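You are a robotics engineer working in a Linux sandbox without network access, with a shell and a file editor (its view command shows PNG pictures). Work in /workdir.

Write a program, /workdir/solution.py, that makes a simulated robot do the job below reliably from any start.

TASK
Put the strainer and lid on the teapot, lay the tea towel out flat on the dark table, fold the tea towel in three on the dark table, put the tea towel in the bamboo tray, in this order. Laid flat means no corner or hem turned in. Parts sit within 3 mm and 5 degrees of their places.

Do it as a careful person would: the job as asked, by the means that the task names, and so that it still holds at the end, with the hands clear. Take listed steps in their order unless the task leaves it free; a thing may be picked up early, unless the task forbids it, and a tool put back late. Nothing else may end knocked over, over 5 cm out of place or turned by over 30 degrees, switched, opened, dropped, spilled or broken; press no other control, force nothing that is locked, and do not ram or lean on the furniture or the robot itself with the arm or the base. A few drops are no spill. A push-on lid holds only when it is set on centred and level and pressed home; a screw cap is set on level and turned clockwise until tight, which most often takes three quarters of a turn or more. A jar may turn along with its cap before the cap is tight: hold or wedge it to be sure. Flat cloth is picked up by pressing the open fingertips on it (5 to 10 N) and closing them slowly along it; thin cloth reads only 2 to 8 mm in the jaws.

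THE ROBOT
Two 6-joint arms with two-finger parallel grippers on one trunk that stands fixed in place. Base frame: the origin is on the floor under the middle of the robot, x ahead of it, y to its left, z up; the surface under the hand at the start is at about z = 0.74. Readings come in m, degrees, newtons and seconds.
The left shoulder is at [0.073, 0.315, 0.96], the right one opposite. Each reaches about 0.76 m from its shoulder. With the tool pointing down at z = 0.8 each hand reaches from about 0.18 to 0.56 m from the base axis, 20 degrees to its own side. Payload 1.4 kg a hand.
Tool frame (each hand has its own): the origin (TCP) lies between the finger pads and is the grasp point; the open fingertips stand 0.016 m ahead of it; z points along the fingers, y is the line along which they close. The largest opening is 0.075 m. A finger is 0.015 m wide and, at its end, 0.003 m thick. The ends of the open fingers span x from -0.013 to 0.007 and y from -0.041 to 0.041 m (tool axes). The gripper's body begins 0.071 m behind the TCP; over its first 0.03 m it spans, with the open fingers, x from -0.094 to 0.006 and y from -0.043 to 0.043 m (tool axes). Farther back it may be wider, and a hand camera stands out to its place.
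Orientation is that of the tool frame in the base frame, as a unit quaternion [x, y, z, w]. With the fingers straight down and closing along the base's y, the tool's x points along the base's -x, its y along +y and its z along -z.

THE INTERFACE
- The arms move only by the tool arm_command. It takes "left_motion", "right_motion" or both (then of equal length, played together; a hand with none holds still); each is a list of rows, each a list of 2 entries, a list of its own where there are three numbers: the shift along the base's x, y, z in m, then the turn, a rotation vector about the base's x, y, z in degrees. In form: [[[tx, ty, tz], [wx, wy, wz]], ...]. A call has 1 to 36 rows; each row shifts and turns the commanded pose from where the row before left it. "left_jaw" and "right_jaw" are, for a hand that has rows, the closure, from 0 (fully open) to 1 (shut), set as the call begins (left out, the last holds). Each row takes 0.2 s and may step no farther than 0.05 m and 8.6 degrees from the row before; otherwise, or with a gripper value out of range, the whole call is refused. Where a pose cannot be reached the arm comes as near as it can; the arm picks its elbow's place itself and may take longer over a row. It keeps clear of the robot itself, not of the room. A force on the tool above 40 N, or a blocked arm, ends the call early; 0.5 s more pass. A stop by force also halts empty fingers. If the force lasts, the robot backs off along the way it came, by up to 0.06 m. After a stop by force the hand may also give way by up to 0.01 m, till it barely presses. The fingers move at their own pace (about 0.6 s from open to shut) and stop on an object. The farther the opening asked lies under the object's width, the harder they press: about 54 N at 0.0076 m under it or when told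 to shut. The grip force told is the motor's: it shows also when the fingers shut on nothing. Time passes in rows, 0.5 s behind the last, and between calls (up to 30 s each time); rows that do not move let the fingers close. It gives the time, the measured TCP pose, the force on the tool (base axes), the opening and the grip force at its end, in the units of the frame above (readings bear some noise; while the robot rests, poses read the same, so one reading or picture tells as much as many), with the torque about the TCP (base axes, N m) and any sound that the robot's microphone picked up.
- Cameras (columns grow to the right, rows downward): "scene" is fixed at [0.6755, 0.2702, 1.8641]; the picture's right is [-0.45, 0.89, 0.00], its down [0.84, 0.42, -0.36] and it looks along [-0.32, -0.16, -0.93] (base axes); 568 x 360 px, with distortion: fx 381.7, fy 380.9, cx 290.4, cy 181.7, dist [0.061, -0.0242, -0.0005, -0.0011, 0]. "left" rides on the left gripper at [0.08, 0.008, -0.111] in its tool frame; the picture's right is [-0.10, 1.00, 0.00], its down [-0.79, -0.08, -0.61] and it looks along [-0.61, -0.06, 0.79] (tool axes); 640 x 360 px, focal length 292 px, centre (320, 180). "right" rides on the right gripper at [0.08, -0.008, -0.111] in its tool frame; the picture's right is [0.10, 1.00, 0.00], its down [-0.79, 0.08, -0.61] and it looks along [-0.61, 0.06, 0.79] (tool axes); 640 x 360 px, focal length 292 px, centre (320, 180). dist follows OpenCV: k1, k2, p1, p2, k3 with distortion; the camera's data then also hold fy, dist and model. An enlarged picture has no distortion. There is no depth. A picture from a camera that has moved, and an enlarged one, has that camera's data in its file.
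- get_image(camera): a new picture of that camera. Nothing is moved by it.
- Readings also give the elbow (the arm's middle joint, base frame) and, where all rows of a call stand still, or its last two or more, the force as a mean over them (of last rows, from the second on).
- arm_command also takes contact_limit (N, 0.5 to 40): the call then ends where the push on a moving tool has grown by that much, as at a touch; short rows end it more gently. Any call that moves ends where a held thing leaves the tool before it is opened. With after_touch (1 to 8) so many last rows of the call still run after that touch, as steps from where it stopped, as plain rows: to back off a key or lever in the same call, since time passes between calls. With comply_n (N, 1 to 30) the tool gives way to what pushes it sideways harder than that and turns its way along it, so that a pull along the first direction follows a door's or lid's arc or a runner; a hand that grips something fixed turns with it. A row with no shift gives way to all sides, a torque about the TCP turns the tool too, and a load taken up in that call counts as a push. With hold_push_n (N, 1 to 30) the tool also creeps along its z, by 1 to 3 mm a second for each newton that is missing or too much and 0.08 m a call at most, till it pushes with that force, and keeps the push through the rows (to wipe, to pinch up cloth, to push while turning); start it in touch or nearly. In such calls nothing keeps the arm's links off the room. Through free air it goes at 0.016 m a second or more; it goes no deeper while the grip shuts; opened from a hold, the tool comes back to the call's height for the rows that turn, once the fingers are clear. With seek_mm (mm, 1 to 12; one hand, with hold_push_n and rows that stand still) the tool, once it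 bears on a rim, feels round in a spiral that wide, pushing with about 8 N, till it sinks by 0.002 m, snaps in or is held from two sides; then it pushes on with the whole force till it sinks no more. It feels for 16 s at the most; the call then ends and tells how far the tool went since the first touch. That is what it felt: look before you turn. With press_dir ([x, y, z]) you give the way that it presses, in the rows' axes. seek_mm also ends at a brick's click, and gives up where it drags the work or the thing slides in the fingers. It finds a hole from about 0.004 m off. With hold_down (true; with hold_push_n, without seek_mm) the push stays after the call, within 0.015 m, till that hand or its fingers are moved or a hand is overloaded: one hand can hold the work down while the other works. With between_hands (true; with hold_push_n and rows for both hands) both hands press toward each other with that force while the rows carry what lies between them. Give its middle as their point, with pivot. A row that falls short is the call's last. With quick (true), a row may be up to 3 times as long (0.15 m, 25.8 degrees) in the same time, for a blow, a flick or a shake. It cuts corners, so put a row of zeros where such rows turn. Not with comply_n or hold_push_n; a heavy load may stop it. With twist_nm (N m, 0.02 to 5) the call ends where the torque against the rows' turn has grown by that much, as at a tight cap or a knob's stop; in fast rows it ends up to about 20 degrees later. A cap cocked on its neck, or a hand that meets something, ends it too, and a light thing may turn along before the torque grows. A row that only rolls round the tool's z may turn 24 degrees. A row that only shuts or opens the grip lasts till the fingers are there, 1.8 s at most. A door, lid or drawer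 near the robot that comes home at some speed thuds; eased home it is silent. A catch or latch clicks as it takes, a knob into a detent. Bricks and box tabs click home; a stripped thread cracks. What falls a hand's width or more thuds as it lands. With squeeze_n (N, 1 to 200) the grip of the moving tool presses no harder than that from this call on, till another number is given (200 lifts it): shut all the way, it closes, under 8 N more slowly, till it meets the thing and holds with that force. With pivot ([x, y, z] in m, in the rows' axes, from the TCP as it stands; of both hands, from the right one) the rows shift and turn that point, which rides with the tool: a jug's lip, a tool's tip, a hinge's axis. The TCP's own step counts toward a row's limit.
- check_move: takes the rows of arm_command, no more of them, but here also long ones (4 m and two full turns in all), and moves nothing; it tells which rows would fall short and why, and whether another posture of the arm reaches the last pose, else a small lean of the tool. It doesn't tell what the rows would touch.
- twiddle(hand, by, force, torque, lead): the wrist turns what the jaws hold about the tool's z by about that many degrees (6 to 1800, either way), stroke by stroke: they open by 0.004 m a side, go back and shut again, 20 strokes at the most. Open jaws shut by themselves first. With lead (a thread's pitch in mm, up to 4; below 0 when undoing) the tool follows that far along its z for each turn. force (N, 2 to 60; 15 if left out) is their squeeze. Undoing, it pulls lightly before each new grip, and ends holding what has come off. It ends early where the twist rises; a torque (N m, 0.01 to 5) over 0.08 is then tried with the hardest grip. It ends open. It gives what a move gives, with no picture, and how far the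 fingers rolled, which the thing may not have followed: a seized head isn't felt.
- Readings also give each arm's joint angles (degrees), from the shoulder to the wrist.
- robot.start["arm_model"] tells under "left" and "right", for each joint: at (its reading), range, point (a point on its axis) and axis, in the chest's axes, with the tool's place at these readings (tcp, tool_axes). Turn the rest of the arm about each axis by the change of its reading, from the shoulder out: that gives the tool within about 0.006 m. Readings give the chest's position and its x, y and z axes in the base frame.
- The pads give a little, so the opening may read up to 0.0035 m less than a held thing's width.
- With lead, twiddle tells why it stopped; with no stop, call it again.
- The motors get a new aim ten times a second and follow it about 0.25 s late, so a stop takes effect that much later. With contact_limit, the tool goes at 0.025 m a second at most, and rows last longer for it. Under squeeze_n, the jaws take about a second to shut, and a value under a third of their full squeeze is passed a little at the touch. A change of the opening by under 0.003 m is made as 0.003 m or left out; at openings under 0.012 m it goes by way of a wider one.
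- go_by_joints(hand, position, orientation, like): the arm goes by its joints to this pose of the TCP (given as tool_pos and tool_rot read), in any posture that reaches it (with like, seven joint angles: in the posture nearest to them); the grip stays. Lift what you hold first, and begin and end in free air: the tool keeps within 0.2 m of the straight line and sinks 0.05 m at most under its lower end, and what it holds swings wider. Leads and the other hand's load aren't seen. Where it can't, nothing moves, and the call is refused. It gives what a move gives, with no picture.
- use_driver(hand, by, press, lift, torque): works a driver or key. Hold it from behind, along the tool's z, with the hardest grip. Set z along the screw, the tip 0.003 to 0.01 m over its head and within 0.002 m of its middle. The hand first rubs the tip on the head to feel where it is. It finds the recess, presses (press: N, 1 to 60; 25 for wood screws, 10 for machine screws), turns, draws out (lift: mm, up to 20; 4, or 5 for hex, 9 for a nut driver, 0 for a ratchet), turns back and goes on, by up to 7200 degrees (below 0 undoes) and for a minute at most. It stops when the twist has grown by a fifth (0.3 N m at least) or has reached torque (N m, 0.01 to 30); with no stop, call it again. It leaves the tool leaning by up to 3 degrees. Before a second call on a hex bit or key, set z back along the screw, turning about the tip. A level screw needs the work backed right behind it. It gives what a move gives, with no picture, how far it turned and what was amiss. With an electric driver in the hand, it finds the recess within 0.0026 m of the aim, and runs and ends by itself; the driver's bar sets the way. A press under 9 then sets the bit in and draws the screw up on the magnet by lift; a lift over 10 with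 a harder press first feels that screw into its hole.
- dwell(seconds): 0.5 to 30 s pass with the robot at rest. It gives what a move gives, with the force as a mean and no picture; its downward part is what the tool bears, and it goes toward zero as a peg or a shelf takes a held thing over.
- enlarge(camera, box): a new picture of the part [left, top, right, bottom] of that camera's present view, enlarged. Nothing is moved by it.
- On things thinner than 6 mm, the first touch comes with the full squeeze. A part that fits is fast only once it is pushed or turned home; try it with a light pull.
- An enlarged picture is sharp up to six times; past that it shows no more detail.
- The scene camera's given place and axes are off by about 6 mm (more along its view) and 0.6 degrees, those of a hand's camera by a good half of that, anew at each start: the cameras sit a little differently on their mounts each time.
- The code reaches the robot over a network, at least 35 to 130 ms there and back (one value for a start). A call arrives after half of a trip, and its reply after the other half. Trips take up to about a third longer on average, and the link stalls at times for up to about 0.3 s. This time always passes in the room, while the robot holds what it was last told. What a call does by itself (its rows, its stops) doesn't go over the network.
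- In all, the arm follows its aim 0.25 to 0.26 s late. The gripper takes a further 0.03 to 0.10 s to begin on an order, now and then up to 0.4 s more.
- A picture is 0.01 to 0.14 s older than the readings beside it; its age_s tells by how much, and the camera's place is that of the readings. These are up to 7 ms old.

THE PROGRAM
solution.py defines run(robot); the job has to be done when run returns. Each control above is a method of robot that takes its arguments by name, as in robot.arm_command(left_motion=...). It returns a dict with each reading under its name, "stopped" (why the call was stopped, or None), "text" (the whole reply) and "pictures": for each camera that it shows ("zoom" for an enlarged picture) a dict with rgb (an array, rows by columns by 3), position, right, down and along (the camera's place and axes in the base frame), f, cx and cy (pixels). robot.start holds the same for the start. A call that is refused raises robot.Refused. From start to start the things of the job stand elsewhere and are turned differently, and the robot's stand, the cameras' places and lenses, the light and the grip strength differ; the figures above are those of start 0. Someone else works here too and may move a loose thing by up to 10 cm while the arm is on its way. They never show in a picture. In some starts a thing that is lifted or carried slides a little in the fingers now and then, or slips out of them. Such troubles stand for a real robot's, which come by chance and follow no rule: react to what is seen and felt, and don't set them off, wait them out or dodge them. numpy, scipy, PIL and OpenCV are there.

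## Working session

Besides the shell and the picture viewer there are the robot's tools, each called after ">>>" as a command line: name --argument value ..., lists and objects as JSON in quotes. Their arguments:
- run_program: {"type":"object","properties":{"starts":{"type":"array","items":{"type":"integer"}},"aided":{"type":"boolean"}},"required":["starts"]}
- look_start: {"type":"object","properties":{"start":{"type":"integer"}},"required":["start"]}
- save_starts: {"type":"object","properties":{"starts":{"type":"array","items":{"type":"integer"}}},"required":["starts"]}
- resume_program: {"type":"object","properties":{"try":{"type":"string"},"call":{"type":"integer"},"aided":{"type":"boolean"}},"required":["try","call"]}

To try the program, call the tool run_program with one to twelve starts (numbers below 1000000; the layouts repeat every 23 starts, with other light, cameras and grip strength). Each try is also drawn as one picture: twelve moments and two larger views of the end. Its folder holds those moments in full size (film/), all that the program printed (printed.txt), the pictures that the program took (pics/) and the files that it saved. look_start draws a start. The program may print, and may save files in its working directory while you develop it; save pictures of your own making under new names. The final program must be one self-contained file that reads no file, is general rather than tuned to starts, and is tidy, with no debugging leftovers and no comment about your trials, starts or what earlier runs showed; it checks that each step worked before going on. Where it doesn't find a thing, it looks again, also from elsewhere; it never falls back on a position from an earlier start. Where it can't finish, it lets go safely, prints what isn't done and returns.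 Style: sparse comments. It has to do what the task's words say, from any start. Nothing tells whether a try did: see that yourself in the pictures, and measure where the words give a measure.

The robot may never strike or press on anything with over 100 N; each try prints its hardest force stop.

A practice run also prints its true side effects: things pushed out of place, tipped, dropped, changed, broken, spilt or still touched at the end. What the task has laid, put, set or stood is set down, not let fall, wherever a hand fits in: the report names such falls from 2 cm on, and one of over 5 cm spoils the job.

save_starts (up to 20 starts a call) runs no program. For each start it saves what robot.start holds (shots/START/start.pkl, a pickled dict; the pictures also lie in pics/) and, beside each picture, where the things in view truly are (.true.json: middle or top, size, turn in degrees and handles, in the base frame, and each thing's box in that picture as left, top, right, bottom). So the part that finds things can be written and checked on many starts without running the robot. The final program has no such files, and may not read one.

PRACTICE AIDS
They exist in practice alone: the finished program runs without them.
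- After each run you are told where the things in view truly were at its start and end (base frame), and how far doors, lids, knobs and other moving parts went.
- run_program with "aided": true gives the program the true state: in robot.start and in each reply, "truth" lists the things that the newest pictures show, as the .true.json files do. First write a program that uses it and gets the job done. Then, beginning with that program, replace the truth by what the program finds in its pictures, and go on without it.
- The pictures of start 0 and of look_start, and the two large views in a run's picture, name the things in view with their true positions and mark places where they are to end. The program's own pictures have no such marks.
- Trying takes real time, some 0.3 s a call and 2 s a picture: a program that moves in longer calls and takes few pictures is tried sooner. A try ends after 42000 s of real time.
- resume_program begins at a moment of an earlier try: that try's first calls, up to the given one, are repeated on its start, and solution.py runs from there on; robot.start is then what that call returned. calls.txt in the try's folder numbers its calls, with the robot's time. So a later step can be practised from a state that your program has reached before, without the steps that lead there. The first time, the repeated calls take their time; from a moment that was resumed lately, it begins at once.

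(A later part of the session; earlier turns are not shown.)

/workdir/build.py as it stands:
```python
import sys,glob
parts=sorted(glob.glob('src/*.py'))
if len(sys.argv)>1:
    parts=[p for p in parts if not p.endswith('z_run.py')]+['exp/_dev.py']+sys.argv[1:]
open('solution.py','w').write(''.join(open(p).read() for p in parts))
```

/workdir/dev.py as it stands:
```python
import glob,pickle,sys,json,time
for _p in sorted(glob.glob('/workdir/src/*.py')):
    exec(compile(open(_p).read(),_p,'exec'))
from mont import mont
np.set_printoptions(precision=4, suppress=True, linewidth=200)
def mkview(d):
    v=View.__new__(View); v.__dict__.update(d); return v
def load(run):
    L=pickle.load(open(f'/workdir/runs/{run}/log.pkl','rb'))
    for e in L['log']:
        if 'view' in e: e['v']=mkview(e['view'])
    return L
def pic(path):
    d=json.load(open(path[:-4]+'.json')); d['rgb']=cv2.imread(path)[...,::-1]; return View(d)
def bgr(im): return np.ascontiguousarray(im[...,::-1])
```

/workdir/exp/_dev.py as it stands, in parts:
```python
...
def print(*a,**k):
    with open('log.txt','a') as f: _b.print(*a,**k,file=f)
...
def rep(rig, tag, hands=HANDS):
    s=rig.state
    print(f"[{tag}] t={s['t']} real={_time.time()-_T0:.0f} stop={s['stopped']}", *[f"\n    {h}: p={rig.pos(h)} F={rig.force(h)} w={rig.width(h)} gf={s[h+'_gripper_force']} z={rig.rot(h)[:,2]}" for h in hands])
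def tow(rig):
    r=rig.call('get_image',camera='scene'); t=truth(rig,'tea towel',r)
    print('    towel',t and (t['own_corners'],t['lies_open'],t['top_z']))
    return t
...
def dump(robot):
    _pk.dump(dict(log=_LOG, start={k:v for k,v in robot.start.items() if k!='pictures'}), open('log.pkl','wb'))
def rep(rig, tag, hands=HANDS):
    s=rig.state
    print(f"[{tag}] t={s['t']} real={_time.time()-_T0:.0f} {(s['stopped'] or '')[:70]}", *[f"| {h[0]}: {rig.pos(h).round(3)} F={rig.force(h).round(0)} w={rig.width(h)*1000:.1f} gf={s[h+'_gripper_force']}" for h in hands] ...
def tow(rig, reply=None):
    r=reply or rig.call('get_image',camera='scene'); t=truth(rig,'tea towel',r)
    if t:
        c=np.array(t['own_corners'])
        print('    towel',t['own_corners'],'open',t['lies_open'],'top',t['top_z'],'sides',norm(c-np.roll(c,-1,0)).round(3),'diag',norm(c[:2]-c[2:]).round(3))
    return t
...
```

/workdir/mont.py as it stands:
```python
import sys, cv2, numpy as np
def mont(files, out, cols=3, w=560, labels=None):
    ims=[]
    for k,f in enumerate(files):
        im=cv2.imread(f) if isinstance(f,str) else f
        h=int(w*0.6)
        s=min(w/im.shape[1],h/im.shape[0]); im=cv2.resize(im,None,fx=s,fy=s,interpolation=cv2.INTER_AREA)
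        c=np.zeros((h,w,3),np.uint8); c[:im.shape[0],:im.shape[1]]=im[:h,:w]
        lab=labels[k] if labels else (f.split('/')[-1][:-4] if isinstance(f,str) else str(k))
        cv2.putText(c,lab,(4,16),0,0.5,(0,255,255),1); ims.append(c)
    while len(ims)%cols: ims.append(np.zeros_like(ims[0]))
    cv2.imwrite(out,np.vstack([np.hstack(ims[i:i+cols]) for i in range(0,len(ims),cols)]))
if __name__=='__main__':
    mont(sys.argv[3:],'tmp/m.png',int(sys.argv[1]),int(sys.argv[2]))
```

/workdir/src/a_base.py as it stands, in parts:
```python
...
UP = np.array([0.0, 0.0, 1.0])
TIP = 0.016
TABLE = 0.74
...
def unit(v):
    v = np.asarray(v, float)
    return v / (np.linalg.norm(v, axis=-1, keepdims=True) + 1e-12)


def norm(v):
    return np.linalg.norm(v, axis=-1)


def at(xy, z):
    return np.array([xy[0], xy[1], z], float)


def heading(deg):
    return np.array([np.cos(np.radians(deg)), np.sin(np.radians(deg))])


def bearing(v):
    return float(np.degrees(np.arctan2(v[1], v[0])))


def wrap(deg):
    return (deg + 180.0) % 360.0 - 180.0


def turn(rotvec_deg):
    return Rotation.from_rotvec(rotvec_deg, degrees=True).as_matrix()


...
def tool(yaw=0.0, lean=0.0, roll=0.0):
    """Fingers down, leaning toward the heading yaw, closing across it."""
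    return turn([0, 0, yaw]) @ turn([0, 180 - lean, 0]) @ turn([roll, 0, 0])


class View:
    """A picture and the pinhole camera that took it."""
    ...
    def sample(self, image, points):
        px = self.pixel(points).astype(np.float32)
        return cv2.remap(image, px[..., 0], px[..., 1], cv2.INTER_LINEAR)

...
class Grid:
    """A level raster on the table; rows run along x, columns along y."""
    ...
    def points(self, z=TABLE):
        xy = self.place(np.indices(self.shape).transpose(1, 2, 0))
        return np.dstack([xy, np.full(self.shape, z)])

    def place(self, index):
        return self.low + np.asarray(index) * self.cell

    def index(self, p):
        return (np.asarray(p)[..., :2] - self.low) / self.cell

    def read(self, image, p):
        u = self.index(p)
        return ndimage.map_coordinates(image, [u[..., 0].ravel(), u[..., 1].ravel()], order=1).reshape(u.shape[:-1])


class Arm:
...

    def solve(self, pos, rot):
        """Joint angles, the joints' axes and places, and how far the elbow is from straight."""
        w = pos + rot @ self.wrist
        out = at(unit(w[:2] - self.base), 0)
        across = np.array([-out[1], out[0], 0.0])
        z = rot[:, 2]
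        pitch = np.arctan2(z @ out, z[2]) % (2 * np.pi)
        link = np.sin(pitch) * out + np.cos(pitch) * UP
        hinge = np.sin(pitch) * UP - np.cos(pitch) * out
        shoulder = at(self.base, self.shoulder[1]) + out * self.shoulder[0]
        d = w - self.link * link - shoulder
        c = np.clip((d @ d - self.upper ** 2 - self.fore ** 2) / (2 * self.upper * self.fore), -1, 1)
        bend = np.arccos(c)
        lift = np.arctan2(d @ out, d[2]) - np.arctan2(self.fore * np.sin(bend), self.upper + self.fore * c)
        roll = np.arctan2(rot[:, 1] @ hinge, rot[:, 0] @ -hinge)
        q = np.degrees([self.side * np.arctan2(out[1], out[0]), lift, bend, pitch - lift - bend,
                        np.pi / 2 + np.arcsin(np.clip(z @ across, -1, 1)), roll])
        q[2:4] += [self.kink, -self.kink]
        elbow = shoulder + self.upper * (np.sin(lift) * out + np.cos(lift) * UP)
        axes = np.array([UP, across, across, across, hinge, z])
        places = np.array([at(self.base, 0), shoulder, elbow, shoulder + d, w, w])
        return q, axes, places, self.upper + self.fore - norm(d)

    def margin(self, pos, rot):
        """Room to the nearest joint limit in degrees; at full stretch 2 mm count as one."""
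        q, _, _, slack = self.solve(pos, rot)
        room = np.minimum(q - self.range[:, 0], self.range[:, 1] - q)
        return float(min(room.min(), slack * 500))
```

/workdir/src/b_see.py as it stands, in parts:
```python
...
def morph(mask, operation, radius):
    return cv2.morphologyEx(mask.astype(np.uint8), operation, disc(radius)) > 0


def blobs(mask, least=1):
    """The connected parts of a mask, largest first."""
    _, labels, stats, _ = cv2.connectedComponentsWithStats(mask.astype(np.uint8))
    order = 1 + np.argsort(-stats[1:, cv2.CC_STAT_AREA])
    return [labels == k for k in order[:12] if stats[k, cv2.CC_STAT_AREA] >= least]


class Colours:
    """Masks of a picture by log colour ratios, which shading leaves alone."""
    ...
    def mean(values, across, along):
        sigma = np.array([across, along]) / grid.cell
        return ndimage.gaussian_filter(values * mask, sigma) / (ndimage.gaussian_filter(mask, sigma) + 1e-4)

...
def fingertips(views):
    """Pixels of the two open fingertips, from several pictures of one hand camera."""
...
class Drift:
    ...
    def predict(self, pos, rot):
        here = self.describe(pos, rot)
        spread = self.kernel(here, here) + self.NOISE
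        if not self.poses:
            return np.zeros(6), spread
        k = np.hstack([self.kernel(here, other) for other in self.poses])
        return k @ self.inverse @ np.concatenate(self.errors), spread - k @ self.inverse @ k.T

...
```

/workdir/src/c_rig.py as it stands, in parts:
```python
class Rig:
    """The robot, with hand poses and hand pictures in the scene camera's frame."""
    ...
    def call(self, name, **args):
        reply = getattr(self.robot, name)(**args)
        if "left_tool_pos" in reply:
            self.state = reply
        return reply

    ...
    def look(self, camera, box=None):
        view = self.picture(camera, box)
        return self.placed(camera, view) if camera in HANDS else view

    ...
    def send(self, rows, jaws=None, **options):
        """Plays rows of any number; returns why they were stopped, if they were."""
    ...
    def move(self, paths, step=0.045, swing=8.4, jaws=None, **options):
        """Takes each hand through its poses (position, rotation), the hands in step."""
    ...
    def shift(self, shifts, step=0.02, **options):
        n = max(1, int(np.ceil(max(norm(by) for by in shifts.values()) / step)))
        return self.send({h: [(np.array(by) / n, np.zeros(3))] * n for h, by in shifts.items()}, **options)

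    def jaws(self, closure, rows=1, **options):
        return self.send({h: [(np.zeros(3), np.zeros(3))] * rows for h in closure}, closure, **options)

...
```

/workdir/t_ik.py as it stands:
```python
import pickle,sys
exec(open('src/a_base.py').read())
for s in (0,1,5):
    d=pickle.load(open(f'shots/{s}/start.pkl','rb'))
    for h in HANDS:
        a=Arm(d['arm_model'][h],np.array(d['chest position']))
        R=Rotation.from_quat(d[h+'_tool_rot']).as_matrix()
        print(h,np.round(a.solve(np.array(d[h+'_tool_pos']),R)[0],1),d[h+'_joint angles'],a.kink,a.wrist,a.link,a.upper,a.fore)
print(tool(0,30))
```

View /workdir/tmp/m.png

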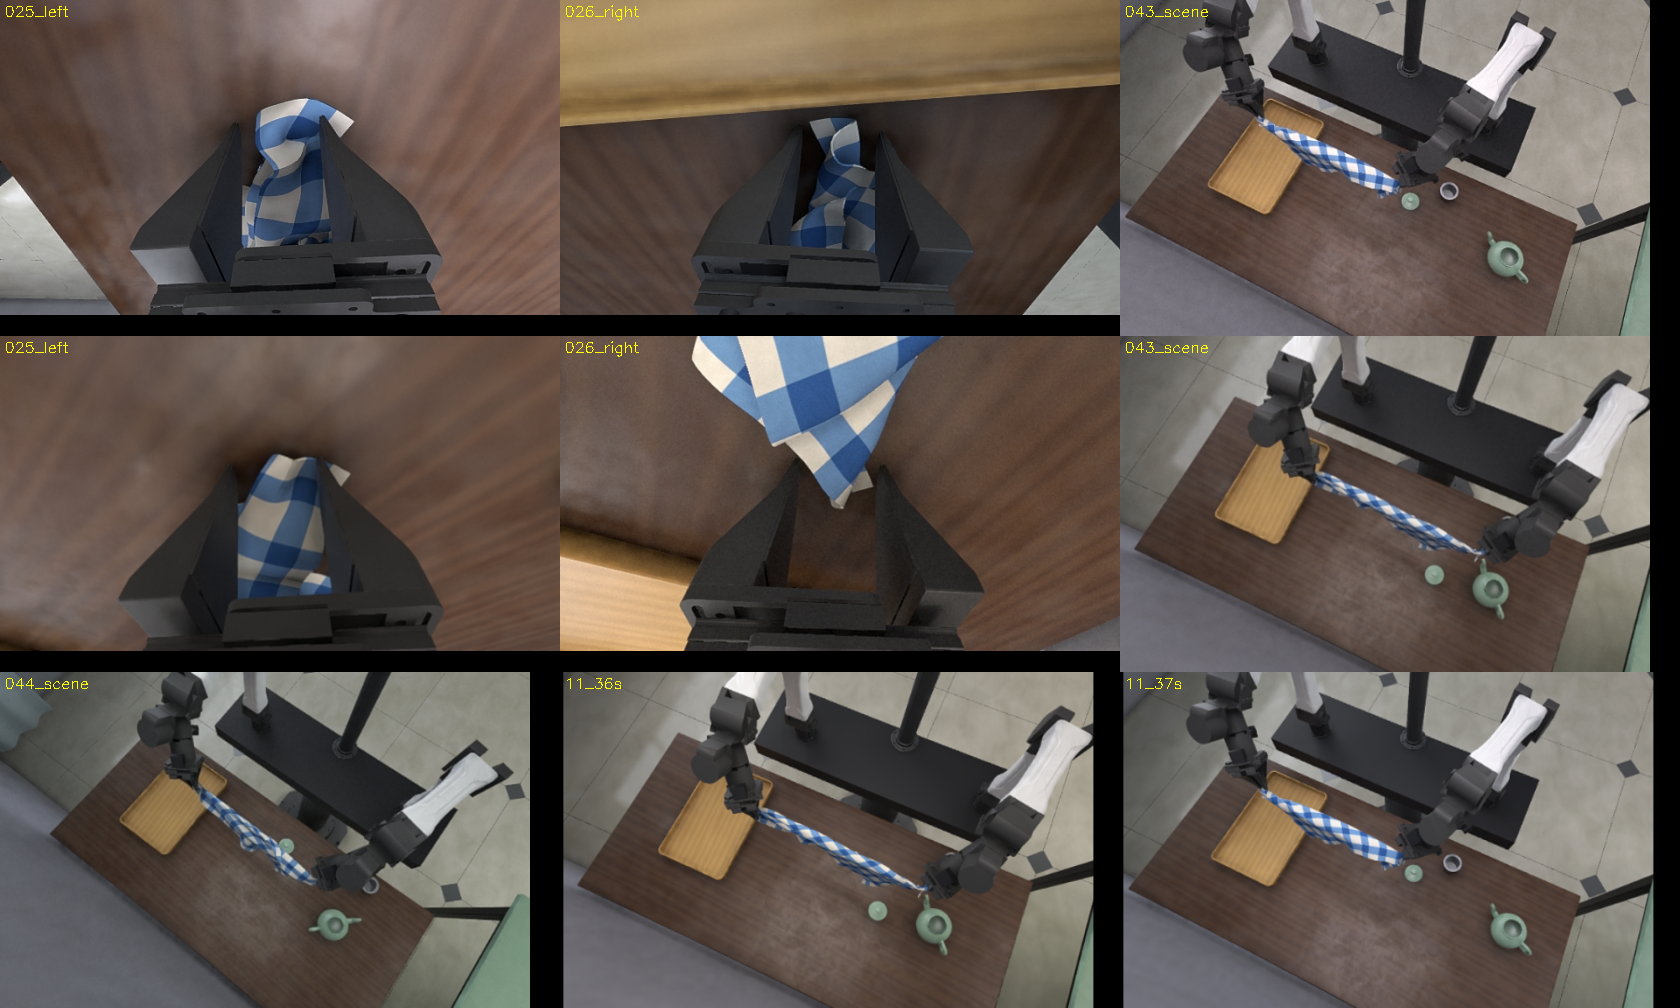

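```bash
cd /workdir; cat >> exp/_dev.py <<'EOF'
def checkpoint(rig, name, **extra):
    n=rig.calls
    d={k:v for k,v in rig.__dict__.items() if k not in ('robot','state')}
    ser=lambda o: ('obj',type(o).__name__,{k:ser(v) for k,v in o.__dict__.items()}) if type(o).__name__ in globals() and hasattr(o,'__dict__') and not isinstance(o,np.ndarray) else ({k:ser(v) for k,v in o.items()} if isinstance(o,dict) else ([ser(v) for v in o] if isinstance(o,list) else o))
    _pk.dump(ser(dict(rig=d,extra=extra)),open(f'ck_{name}.pkl','wb')); print('checkpoint',name,'call',n)
def restore(robot, path):
    def de(o):
        if isinstance(o,tuple) and len(o)==3 and isinstance(o[0],str) and o[0]=='obj':
            c=globals()[o[1]]; x=c.__new__(c); x.__dict__.update({k:de(v) for k,v in o[2].items()}); return x
        if isinstance(o,dict): return {k:de(v) for k,v in o.items()}
        if isinstance(o,list): return [de(v) for v in o]
        return o
    d=de(_pk.load(open(path,'rb'))); rig=Rig.__new__(Rig); rig.__dict__.update(d['rig']); rig.robot=robot; rig.state=robot.start; rig.calls=0
    if 'left_tool_pos' not in rig.state: rig.call('dwell',seconds=0.5)
    return rig,d['extra']
_call=Rig.call
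def _counted(self,name,**a):
    self.calls=getattr(self,'calls',0)+1
    return _call(self,name,**a)
Rig.call=_counted
EOF
cat > exp/e5.py <<'EOF'
def run(robot):
    print(list(robot.start))
    s0=_pk.load(open('/workdir/shots/10/start.pkl','rb'))
    class F: start=s0
    rig=Rig(F); rig.robot=robot; rig.call('dwell',seconds=0.5); rep(rig,'r'); tow(rig,rig.state)
    rig.look('left'); rig.look('right')
    rig.shift({'left':[0,-0.04,0]}); 
    rig.move({'left':[(np.array([0.42,0.14,1.2]),tool(-30,70))],'right':[(np.array([0.42,-0.2,1.25]),tool(20,70))]}); tow(rig)
    rig.jaws({'left':0}); rep(rig,'open'); tow(rig)
    rig.move({'left':[(np.array([0.36,0.12,1.05]),tool(-65,60))],'right':[(np.array([0.45,-0.1,1.28]),tool(30,75))]}); rep(rig,'look'); tow(rig)
    rig.look('left')
    rig.call('dwell',seconds=2); tow(rig)
    z=np.zeros(3)
    rig.send({'right':[(np.array([0,0,s*0.1]),z) for s in (1,-1,1,-1,1,-1,0)]},quick=True); rep(rig,'shake'); tow(rig)
    rig.look('left'); rig.look('right')
EOF
python3 build.py exp/e5.py
```

```text
(no output)
```

>>> resume_program --try "runs/007_start10" --call 40 --aided true

```text
start 10: the program ran to its end; ended at 47 s after 17 calls; force stops 0; side effects: tea towel is still touched; picture: runs/008_start10/film.png
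truly, at the start (base frame, m): teapot middle [0.448, 0.303, 0.778], turned 40.0 degrees; tea strainer middle [0.249, 0.283, 0.77], turned -81.0 degrees; teapot lid middle [0.475, 0.137, 0.757], turned -64.0 degrees; tea towel middle [0.411, -0.105, 0.76], its own corners [[0.378, 0.016, 0.741], [0.353, -0.075, 0.741], [0.481, -0.228, 0.741], [0.377, -0.157, 0.77]], 19% lying open; dark table top [0.485, -0.1, 0.74], turned -90.0 degrees; towel tray top [0.41, -0.46, 0.746], turned -90.0 degrees; bamboo tray middle [0.41, -0.46, 0.751], turned -90.0 degrees
truly, at the end (base frame, m): teapot middle [0.448, 0.303, 0.778], turned 40.0 degrees; tea strainer middle [0.249, 0.283, 0.77], turned -81.0 degrees; teapot lid middle [0.475, 0.137, 0.757], turned -64.0 degrees; tea towel middle [0.444, -0.101, 1.092], its own corners [[0.491, -0.055, 0.856], [0.49, -0.068, 0.959], [0.456, -0.096, 1.337], [0.411, -0.06, 1.099]], 9% lying open; dark table top [0.485, -0.1, 0.74], turned -90.0 degrees; towel tray top [0.41, -0.46, 0.746], turned -90.0 degrees
```

```bash
cd /workdir; d=$(ls -d runs/* | tail -1); echo $d; cut -c1-230 $d/log.txt; ls $d/pics/*.png | wc -l; python3 mont.py 3 560 $(ls $d/pics/*.png | tail -11 | sed -n '1,4p;6,7p;9,11p')
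```

```text
runs/008_start10
['stopped', 'text', 't', 'left_tool_pos', 'left_tool_rot', 'left_wrist_force', 'left_ft_torque', 'left_gripper_width', 'left_gripper_force', 'left_joint angles', 'left_elbow', 'right_tool_pos', 'right_tool_rot', 'right_wrist_force
[r] t=37.5 real=244  | l: [0.416 0.203 1.054] F=[  1. -12.  -1.] w=8.0 gf=37.3 | r: [ 0.426 -0.247  1.062] F=[ 0. 12.  1.] w=2.1 gf=56.4
    towel [[0.445, 0.189, 1.042], [0.438, 0.057, 0.893], [0.432, -0.235, 1.057], [0.414, -0.054, 0.971]] open 0.12 top 1.13 sides [0.199 0.335 0.201 0.255] diag [0.424 0.138]
    towel [[0.456, 0.151, 1.209], [0.448, 0.073, 1.029], [0.425, -0.222, 1.231], [0.404, -0.044, 1.099]] open 0.12 top 1.284 sides [0.196 0.358 0.223 0.23 ] diag [0.375 0.143]
[open] t=41.4 real=296  | l: [0.428 0.163 1.199] F=[-1.  0. -3.] w=75.0 gf=0.1 | r: [ 0.417 -0.232  1.232] F=[ 0.  1. -0.] w=2.1 gf=57.0
    towel [[0.425, -0.368, 0.77], [0.463, -0.327, 0.862], [0.425, -0.226, 1.231], [0.416, -0.176, 1.0]] open 0.14 top 1.248 sides [0.108 0.384 0.237 0.3  ] diag [0.482 0.21 ]
[look] t=43.4 real=311  | l: [0.361 0.121 1.056] F=[ 3. -1.  3.] w=75.0 gf=0.0 | r: [ 0.449 -0.106  1.282] F=[-2. -1. -1.] w=2.1 gf=57.1
    towel [[0.411, -0.1, 0.798], [0.482, -0.113, 0.9], [0.456, -0.098, 1.283], [0.354, -0.167, 1.057]] open 0.09 top 1.298 sides [0.125 0.384 0.257 0.274] diag [0.487 0.21 ]
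    towel [[0.514, -0.072, 0.805], [0.508, -0.076, 0.907], [0.456, -0.098, 1.284], [0.428, -0.058, 1.047]] open 0.09 top 1.298 sides [0.102 0.381 0.242 0.257] diag [0.483 0.162]
[shake] t=47.2 real=345  | l: [0.36  0.121 1.054] F=[0. 0. 1.] w=75.0 gf=0.0 | r: [ 0.448 -0.104  1.336] F=[2. 1. 3.] w=2.1 gf=56.9
    towel [[0.496, -0.058, 0.857], [0.492, -0.066, 0.958], [0.455, -0.096, 1.338], [0.406, -0.066, 1.099]] open 0.09 top 1.352 sides [0.101 0.383 0.246 0.258] diag [0.484 0.165]
11
```

View /workdir/tmp/m.png

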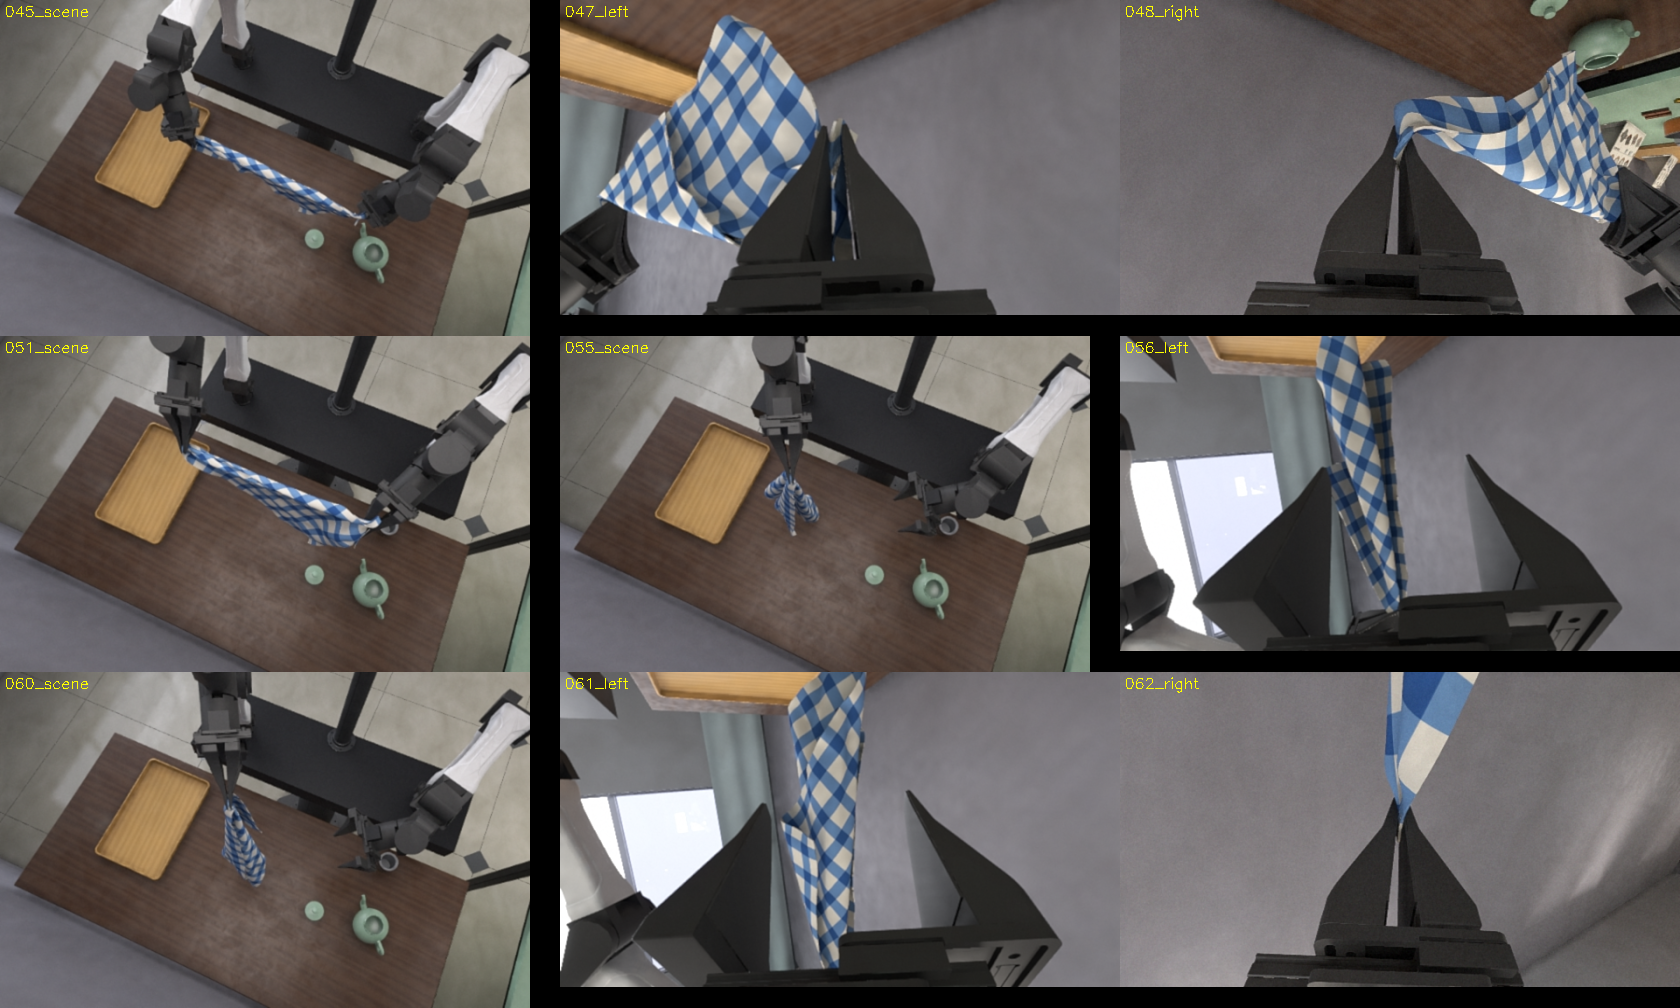

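```bash
cd /workdir
python3 - <<'EOF'
s=open('src/a_base.py').read()
i=s.index("    def solve(self, pos, rot):")
s=s[:i]+'''    def solve(self, pos, rot):
        """For one pose or many: joint angles, the joints' axes and places, and the reach to spare."""
        x, y, z = np.moveaxis(rot, -1, 0)
        w = pos + rot @ self.wrist
        out = unit((w - at(self.base, 0)) * [1, 1, 0])
        across = np.cross(UP, out)
        pitch = np.arctan2(dot(z, out), z[..., 2]) % (2 * np.pi)

        def pitched(angle):
            return np.sin(angle)[..., None] * out + np.cos(angle)[..., None] * UP

        shoulder = at(self.base, self.shoulder[1]) + out * self.shoulder[0]
        d = w - self.link * pitched(pitch) - shoulder
        c = np.clip((dot(d, d) - self.upper ** 2 - self.fore ** 2) / (2 * self.upper * self.fore), -1, 1)
        bend = np.arccos(c)
        lift = np.arctan2(dot(d, out), d[..., 2]) - np.arctan2(self.fore * np.sin(bend), self.upper + self.fore * c)
        hinge = pitched(pitch - np.pi / 2)
        q = np.degrees(np.stack([self.side * np.arctan2(out[..., 1], out[..., 0]), lift, bend, pitch - lift - bend,
                                 np.arccos(np.clip(-dot(z, across), -1, 1)),
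                                 np.arctan2(dot(y, hinge), -dot(x, hinge))], -1))
        q[..., 2:4] += [self.kink, -self.kink]
        axes = np.stack([0 * z + UP, across, across, across, hinge, z], -2)
        foot = 0 * w + at(self.base, 0)
        places = np.stack([foot, shoulder, shoulder + self.upper * pitched(lift), shoulder + d, w, w], -2)
        return q, axes, places, self.upper + self.fore - norm(d)

    def margin(self, pos, rot):
        """Room to the nearest joint limit in degrees; at full stretch 2 mm count as one."""
        q, _, _, slack = self.solve(pos, rot)
        return np.minimum(np.minimum(q - self.range[:, 0], self.range[:, 1] - q).min(-1), slack * 500)
'''
s=s.replace('''def at(xy, z):''','''def dot(a, b):
    return (a * b).sum(-1)


def left_of(v):
    return np.array([-v[1], v[0]])


def at(xy, z):''')
open('src/a_base.py','w').write(s)
EOF
python3 t_ik.py | head -3 | cut -c1-110
cat > src/d_room.py <<'EOF'


class Room:
    """What stands on the table, as the scene camera shows it."""

    RIM = TABLE + 0.022
    POT_TOP = TABLE + 0.076

    def __init__(self):
        self.near = self.far = self.ends = None
        self.tray = self.pot = None
        self.pot_axis = np.array([1.0, 0.0])
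        self.parts = {}

    def survey(self, view):
        grid = Grid([0.0, -1.0], [1.1, 1.0], 0.002)
        colours = Colours(view.rgb)

        def parts(mask, z, least):
            flat = view.sample(mask.astype(np.float32), grid.points(z)) > 0.5
            return blobs(flat, least / grid.cell ** 2)

        for top in parts(morph(colours.wood | colours.bamboo, cv2.MORPH_OPEN, 2), TABLE, 0.15)[:1]:
            xs = grid.low[0] + grid.cell * np.nonzero(top.sum(1) * grid.cell > 0.15)[0]
            ys = grid.low[1] + grid.cell * np.nonzero(top.sum(0) * grid.cell > 0.1)[0]
            self.near, self.far, self.ends = xs[0], max(xs[-1], xs[0] + 0.5), ys[[0, -1]]
        if self.near is None:
            return
        for tray in parts(morph(colours.bamboo, cv2.MORPH_CLOSE, 2), self.RIM - 0.006, 0.05)[:1]:
            middle, size, angle = cv2.minAreaRect(grid.place(np.argwhere(tray)).astype(np.float32))
            axis = heading(angle if size[0] > size[1] else angle + 90)
            self.tray = np.array(middle), axis * np.sign(axis[0]), np.array([max(size), min(size)]) / 2
        green = morph(colours.green, cv2.MORPH_CLOSE, 1)
        for blob in parts(green, TABLE + 0.045, 0.001):
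            blob = ndimage.binary_fill_holes(morph(blob, cv2.MORPH_CLOSE, 4))
            depth = cv2.distanceTransform(blob.astype(np.uint8), cv2.DIST_L2, 5) * grid.cell
            middle = grid.place(np.argwhere(depth > 0.85 * depth.max()).mean(0))
            if not self.on_table(middle):
                continue
            if 0.04 < depth.max() < 0.065:
                spread = grid.place(np.argwhere(blob)) - middle
                self.pot, self.pot_axis = middle, np.linalg.eigh(spread.T @ spread)[1][:, 1]

    def on_table(self, p, inset=0.0):
        return ((p[..., 0] > self.near + inset) & (p[..., 0] < self.far - inset)
                & (p[..., 1] > self.ends[0] + inset) & (p[..., 1] < self.ends[1] - inset))

    def off_tray(self, p):
        """Level distance from the tray's rim, below zero inside it."""
        middle, axis, half = self.tray
        d = abs((p[..., :2] - middle) @ np.array([axis, left_of(axis)]).T) - half
        return norm(np.maximum(d, 0)) + np.minimum(d.max(-1), 0)

    def solids(self):
        """Upright cylinders (middle, radius, top) round the tea things."""
        pot = [(self.pot, 0.053, self.POT_TOP + 0.005), (self.pot, 0.032, self.POT_TOP + 0.04)]
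        pot += [(self.pot + s * self.pot_axis * 0.072, 0.025, self.POT_TOP) for s in (1, -1)]
        return pot + [(p[:2], 0.033, p[2]) for p in self.parts.values()]

    def off_things(self, p):
        return np.min([norm(p[..., :2] - middle) - radius for middle, radius, _ in self.solids()], 0)

    def clearance(self, p, solids=None):
        """Distance of points from the table, the wall behind it, the robot's stand and the things."""
        x, y, z = np.moveaxis(p, -1, 0)
        columns = [(norm(p[..., :2] - middle) - radius, top) for middle, radius, top in solids or self.solids()]
        columns += [(abs(self.off_tray(p) + 0.003) - 0.003, self.RIM), (np.maximum(x - 0.13, abs(y) - 0.4), 0.92)]
        gaps = [np.hypot(np.maximum(d, 0), np.maximum(z - top, 0)) + np.minimum(np.maximum(d, z - top), 0)
                for d, top in columns]
        return np.min(gaps + [z - TABLE, self.far - x], 0)


class Planner:
    """Chooses how a hand is turned along a path of its fingertips."""

    BODY = np.array([[x, y, -0.082, 0.012] for x in (-0.085, -0.044, -0.003) for y in (-0.04, 0.04)]
                    + [[-0.02, y, -0.035, 0.012] for y in (-0.025, 0.025)]
                    + [[-0.044, 0, z, 0.04] for z in (-0.125, -0.175)]
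                    + [[0.085, 0, -0.115, 0.025], [0.035, 0, -0.13, 0.015]])

    def __init__(self, rig, room):
        self.rig, self.room = rig, room
        self.angles = np.array([(yaw, lean, roll) for yaw in range(-180, 180, 10)
                                for lean in (-25, -12, 0, 10, 20, 30, 38, 48, 60, 75)
                                for roll in (-30, -15, 0, 15, 30)], float)
        self.rots = Rotation.from_euler("ZYX", self.angles * [1, -1, 1] + [0, 180, 0], degrees=True).as_matrix()

    def strain(self, hand, tip, rots, solids=None):
        """Zero for poses with room to spare, over one where joints or things are in the way."""
        pos = tip - TIP * rots[..., 2]
        error = self.rig.drift[hand].predict(tip, tool(bearing(tip[:2] - self.rig.arms[hand].base), 20))[0]
        margin = self.rig.arms[hand].margin(pos - error[3:] / 1000, turn(-error[:3]) @ rots)
        body = pos[..., None, :] + self.BODY[:, :3] @ np.swapaxes(rots, -1, -2)
        gap = (self.room.clearance(body, solids) - self.BODY[:, 3]).min(-1)
        return (np.maximum(0, 9 - margin) / 7) ** 2 + (np.maximum(0, 0.018 - gap) / 0.012) ** 2

    def grip(self, hand, tip, closing, slack=40.0):
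        """The best level-jawed turn for a pinch whose jaws should close along a bearing, and its cost."""
        level = (self.angles[:, 2] == 0) & (self.angles[:, 1] <= 38)
        angles, rots = self.angles[level], self.rots[level]
        askew = abs(wrap(2 * (angles[:, 0] + 90 - closing))) / 2
        cost = (askew / slack) ** 2 + (angles[:, 1] / 45) ** 2
        cost = cost + 2 * sum(self.strain(hand, at(tip, z), rots) for z in (TABLE, TABLE + 0.05))
        return rots[cost.argmin()], cost.min()

    def route(self, hand, tips, start, wishes=None):
        """Poses through the tips that turn the hand little, near the wished turns where given."""
        best, rots, back = np.zeros(1), start[None], []
        for k, tip in enumerate(tips):
            cost = 4 * self.strain(hand, tip, self.rots)
            if wishes is not None and wishes[k] is not None:
                cost += 3 - np.einsum("nij,ij->n", self.rots, wishes[k])
            keep = np.argsort(cost + 0.05 * (3 - np.einsum("nij,ij->n", self.rots, start)))[:400]
            total = best[:, None] + 1.5 * (3 - rots.reshape(-1, 9) @ self.rots[keep].reshape(-1, 9).T) + cost[keep]
            best, rots = total.min(0), self.rots[keep]
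            back.append((rots, total.argmin(0)))
        path, k = [], best.argmin()
        for tip, (rots, previous) in zip(tips[::-1], back[::-1]):
            path.append((tip - TIP * rots[k][:, 2], rots[k]))
            k = previous[k]
        return path[::-1], best.min()
EOF
cat > t11.py <<'EOF'
from dev import *
for s in range(40):
    d=pickle.load(open(f'shots/{s}/start.pkl','rb'))
    T={t['name']:t for t in json.load(open(f'shots/{s}/pics/000_scene.true.json'))['things']}
    r=Room(); r.survey(View(d['pictures']['scene']))
    tt=T.get('dark table',{'top':[np.nan]*3})['top']; tr=T.get('bamboo tray',{'centre':[np.nan]*3})['centre']
    f=lambda x:np.round(np.array(x)*1000).astype(int) if np.isfinite(x).all() else '-'
    print(s,'near',f([r.near-tt[0]+.29,r.far-tt[0]-.29]),'ends',f(r.ends-tt[1]-[-.64,.64]),'tray',f(r.tray[0]-tr[:2]),round(bearing(r.tray[1]),1),f(r.tray[2]*2),'pot',r.pot is not None and f(r.pot-T['teapot']['centre'][:2]),round(wrap(2*(bearing(r.pot_axis)-T['teapot']['yaw']))/2))
EOF
python3 t11.py | awk 'NR%2==1 || /False/'
```

```text
left [-50.3   3.3  93.6  82.7  90.1  50.1] [-50.3, 3.5, 0.0, 93.4, 82.8, 90.1, -50.1] 13.756044730191306 [-4.3
right [46.8 22.8 76.4 80.8 90.5 46.7] [46.8, 22.9, 0.0, 76.3, 80.8, 89.6, 46.7] 13.747876005695119 [-4.4033245
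left [-28.6   4.7  99.3  75.6  90.7  28.5] [-28.6, 4.7, 0.0, 99.3, 75.7, 90.7, -28.5] 13.75544126211274 [-4.40
0 near [-1 27] ends [-10   8] tray [19  1] -0.0 [366 234] pot [10 -8] 2
2 near [-15   9] ends [-12  18] tray [-2  0] -0.0 [380 244] pot [-3  5] -2
4 near - ends - tray [3 8] -0.0 [374 236] pot [0 5] 2
6 near [ -9 -19] ends [-6 10] tray [5 1] -0.0 [374 238] pot [ 1 -2] 3
8 near [-5 15] ends [-2  4] tray - -0.0 [372 238] pot [3 1] 1
10 near [-15   5] ends [-16   6] tray [-5 -2] -0.5 [372 236] pot [ 5 -5] 1
12 near [ 9 17] ends [-2 -2] tray [15  4] -0.4 [371 238] pot [15 -6] -1
14 near [-13   9] ends [-2 24] tray [2 9] 0.0 [376 242] pot [1 9] -1
16 near [ 1 17] ends [-18   0] tray [13 -8] -0.0 [374 240] pot [ 7 -9] 1
18 near [-1 21] ends [-8  2] tray [12 -5] 0.0 [372 230] pot [  9 -11] -5
20 near [-7 11] ends [12 20] tray [ 5 15] -0.0 [374 230] pot [4 8] -4
22 near [-135    3] ends [-24 -18] tray [-5 -7] 0.0 [374 238] pot [ -9 -10] 1
23 near [-13  15] ends [-22   2] tray [  4 -11] 0.4 [376 239] pot False -62
24 near [-55  25] ends [-28 -96] tray - 0.5 [378 248] pot [8 5] -3
26 near [-5 25] ends [-16  12] tray [13 -3] -0.0 [374 238] pot [9 0] -2
28 near [-11   7] ends [-18   0] tray [-1 -5] -0.0 [370 238] pot [  1 -10] 1
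30 near [-19 -43] ends [-6 26] tray [-1  3] -0.0 [378 238] pot [-3  8] 4
32 near [-31   5] ends [-76   0] tray [-7 -6] -0.0 [374 244] pot [-5 -8] 0
34 near [  5 -31] ends [ 4 20] tray [14 12] -0.8 [370 233] pot [18  7] -3
36 near [-19   5] ends [-6 14] tray [-5  2] -0.4 [375 235] pot [-5  1] 4
38 near [-11   9] ends [-6 12] tray [4 1] 0.0 [376 234] pot [-2  0] 1
```

```bash
cd /workdir && ls && cat build.py && wc -l src/*.py exp/*.py
```

```text
build.py
dev.py
exp
mont.py
pics
runs
shots
solution.py
src
start0
t1.py
t10.py
t11.py
t2.py
t3.py
t4.py
t5.py
t6.py
t7.py
t8.py
t9.py
t_ik.py
tmp
import sys,glob
parts=sorted(glob.glob('src/*.py'))
if len(sys.argv)>1:
    parts=[p for p in parts if not p.endswith('z_run.py')]+['exp/_dev.py']+sys.argv[1:]
open('solution.py','w').write(''.join(open(p).read() for p in parts))
  173 src/a_base.py
  187 src/b_see.py
  158 src/c_rig.py
  121 src/d_room.py
   63 exp/_dev.py
   17 exp/e1.py
   16 exp/e2.py
   21 exp/e3.py
   31 exp/e4.py
   15 exp/e5.py
  802 total
```

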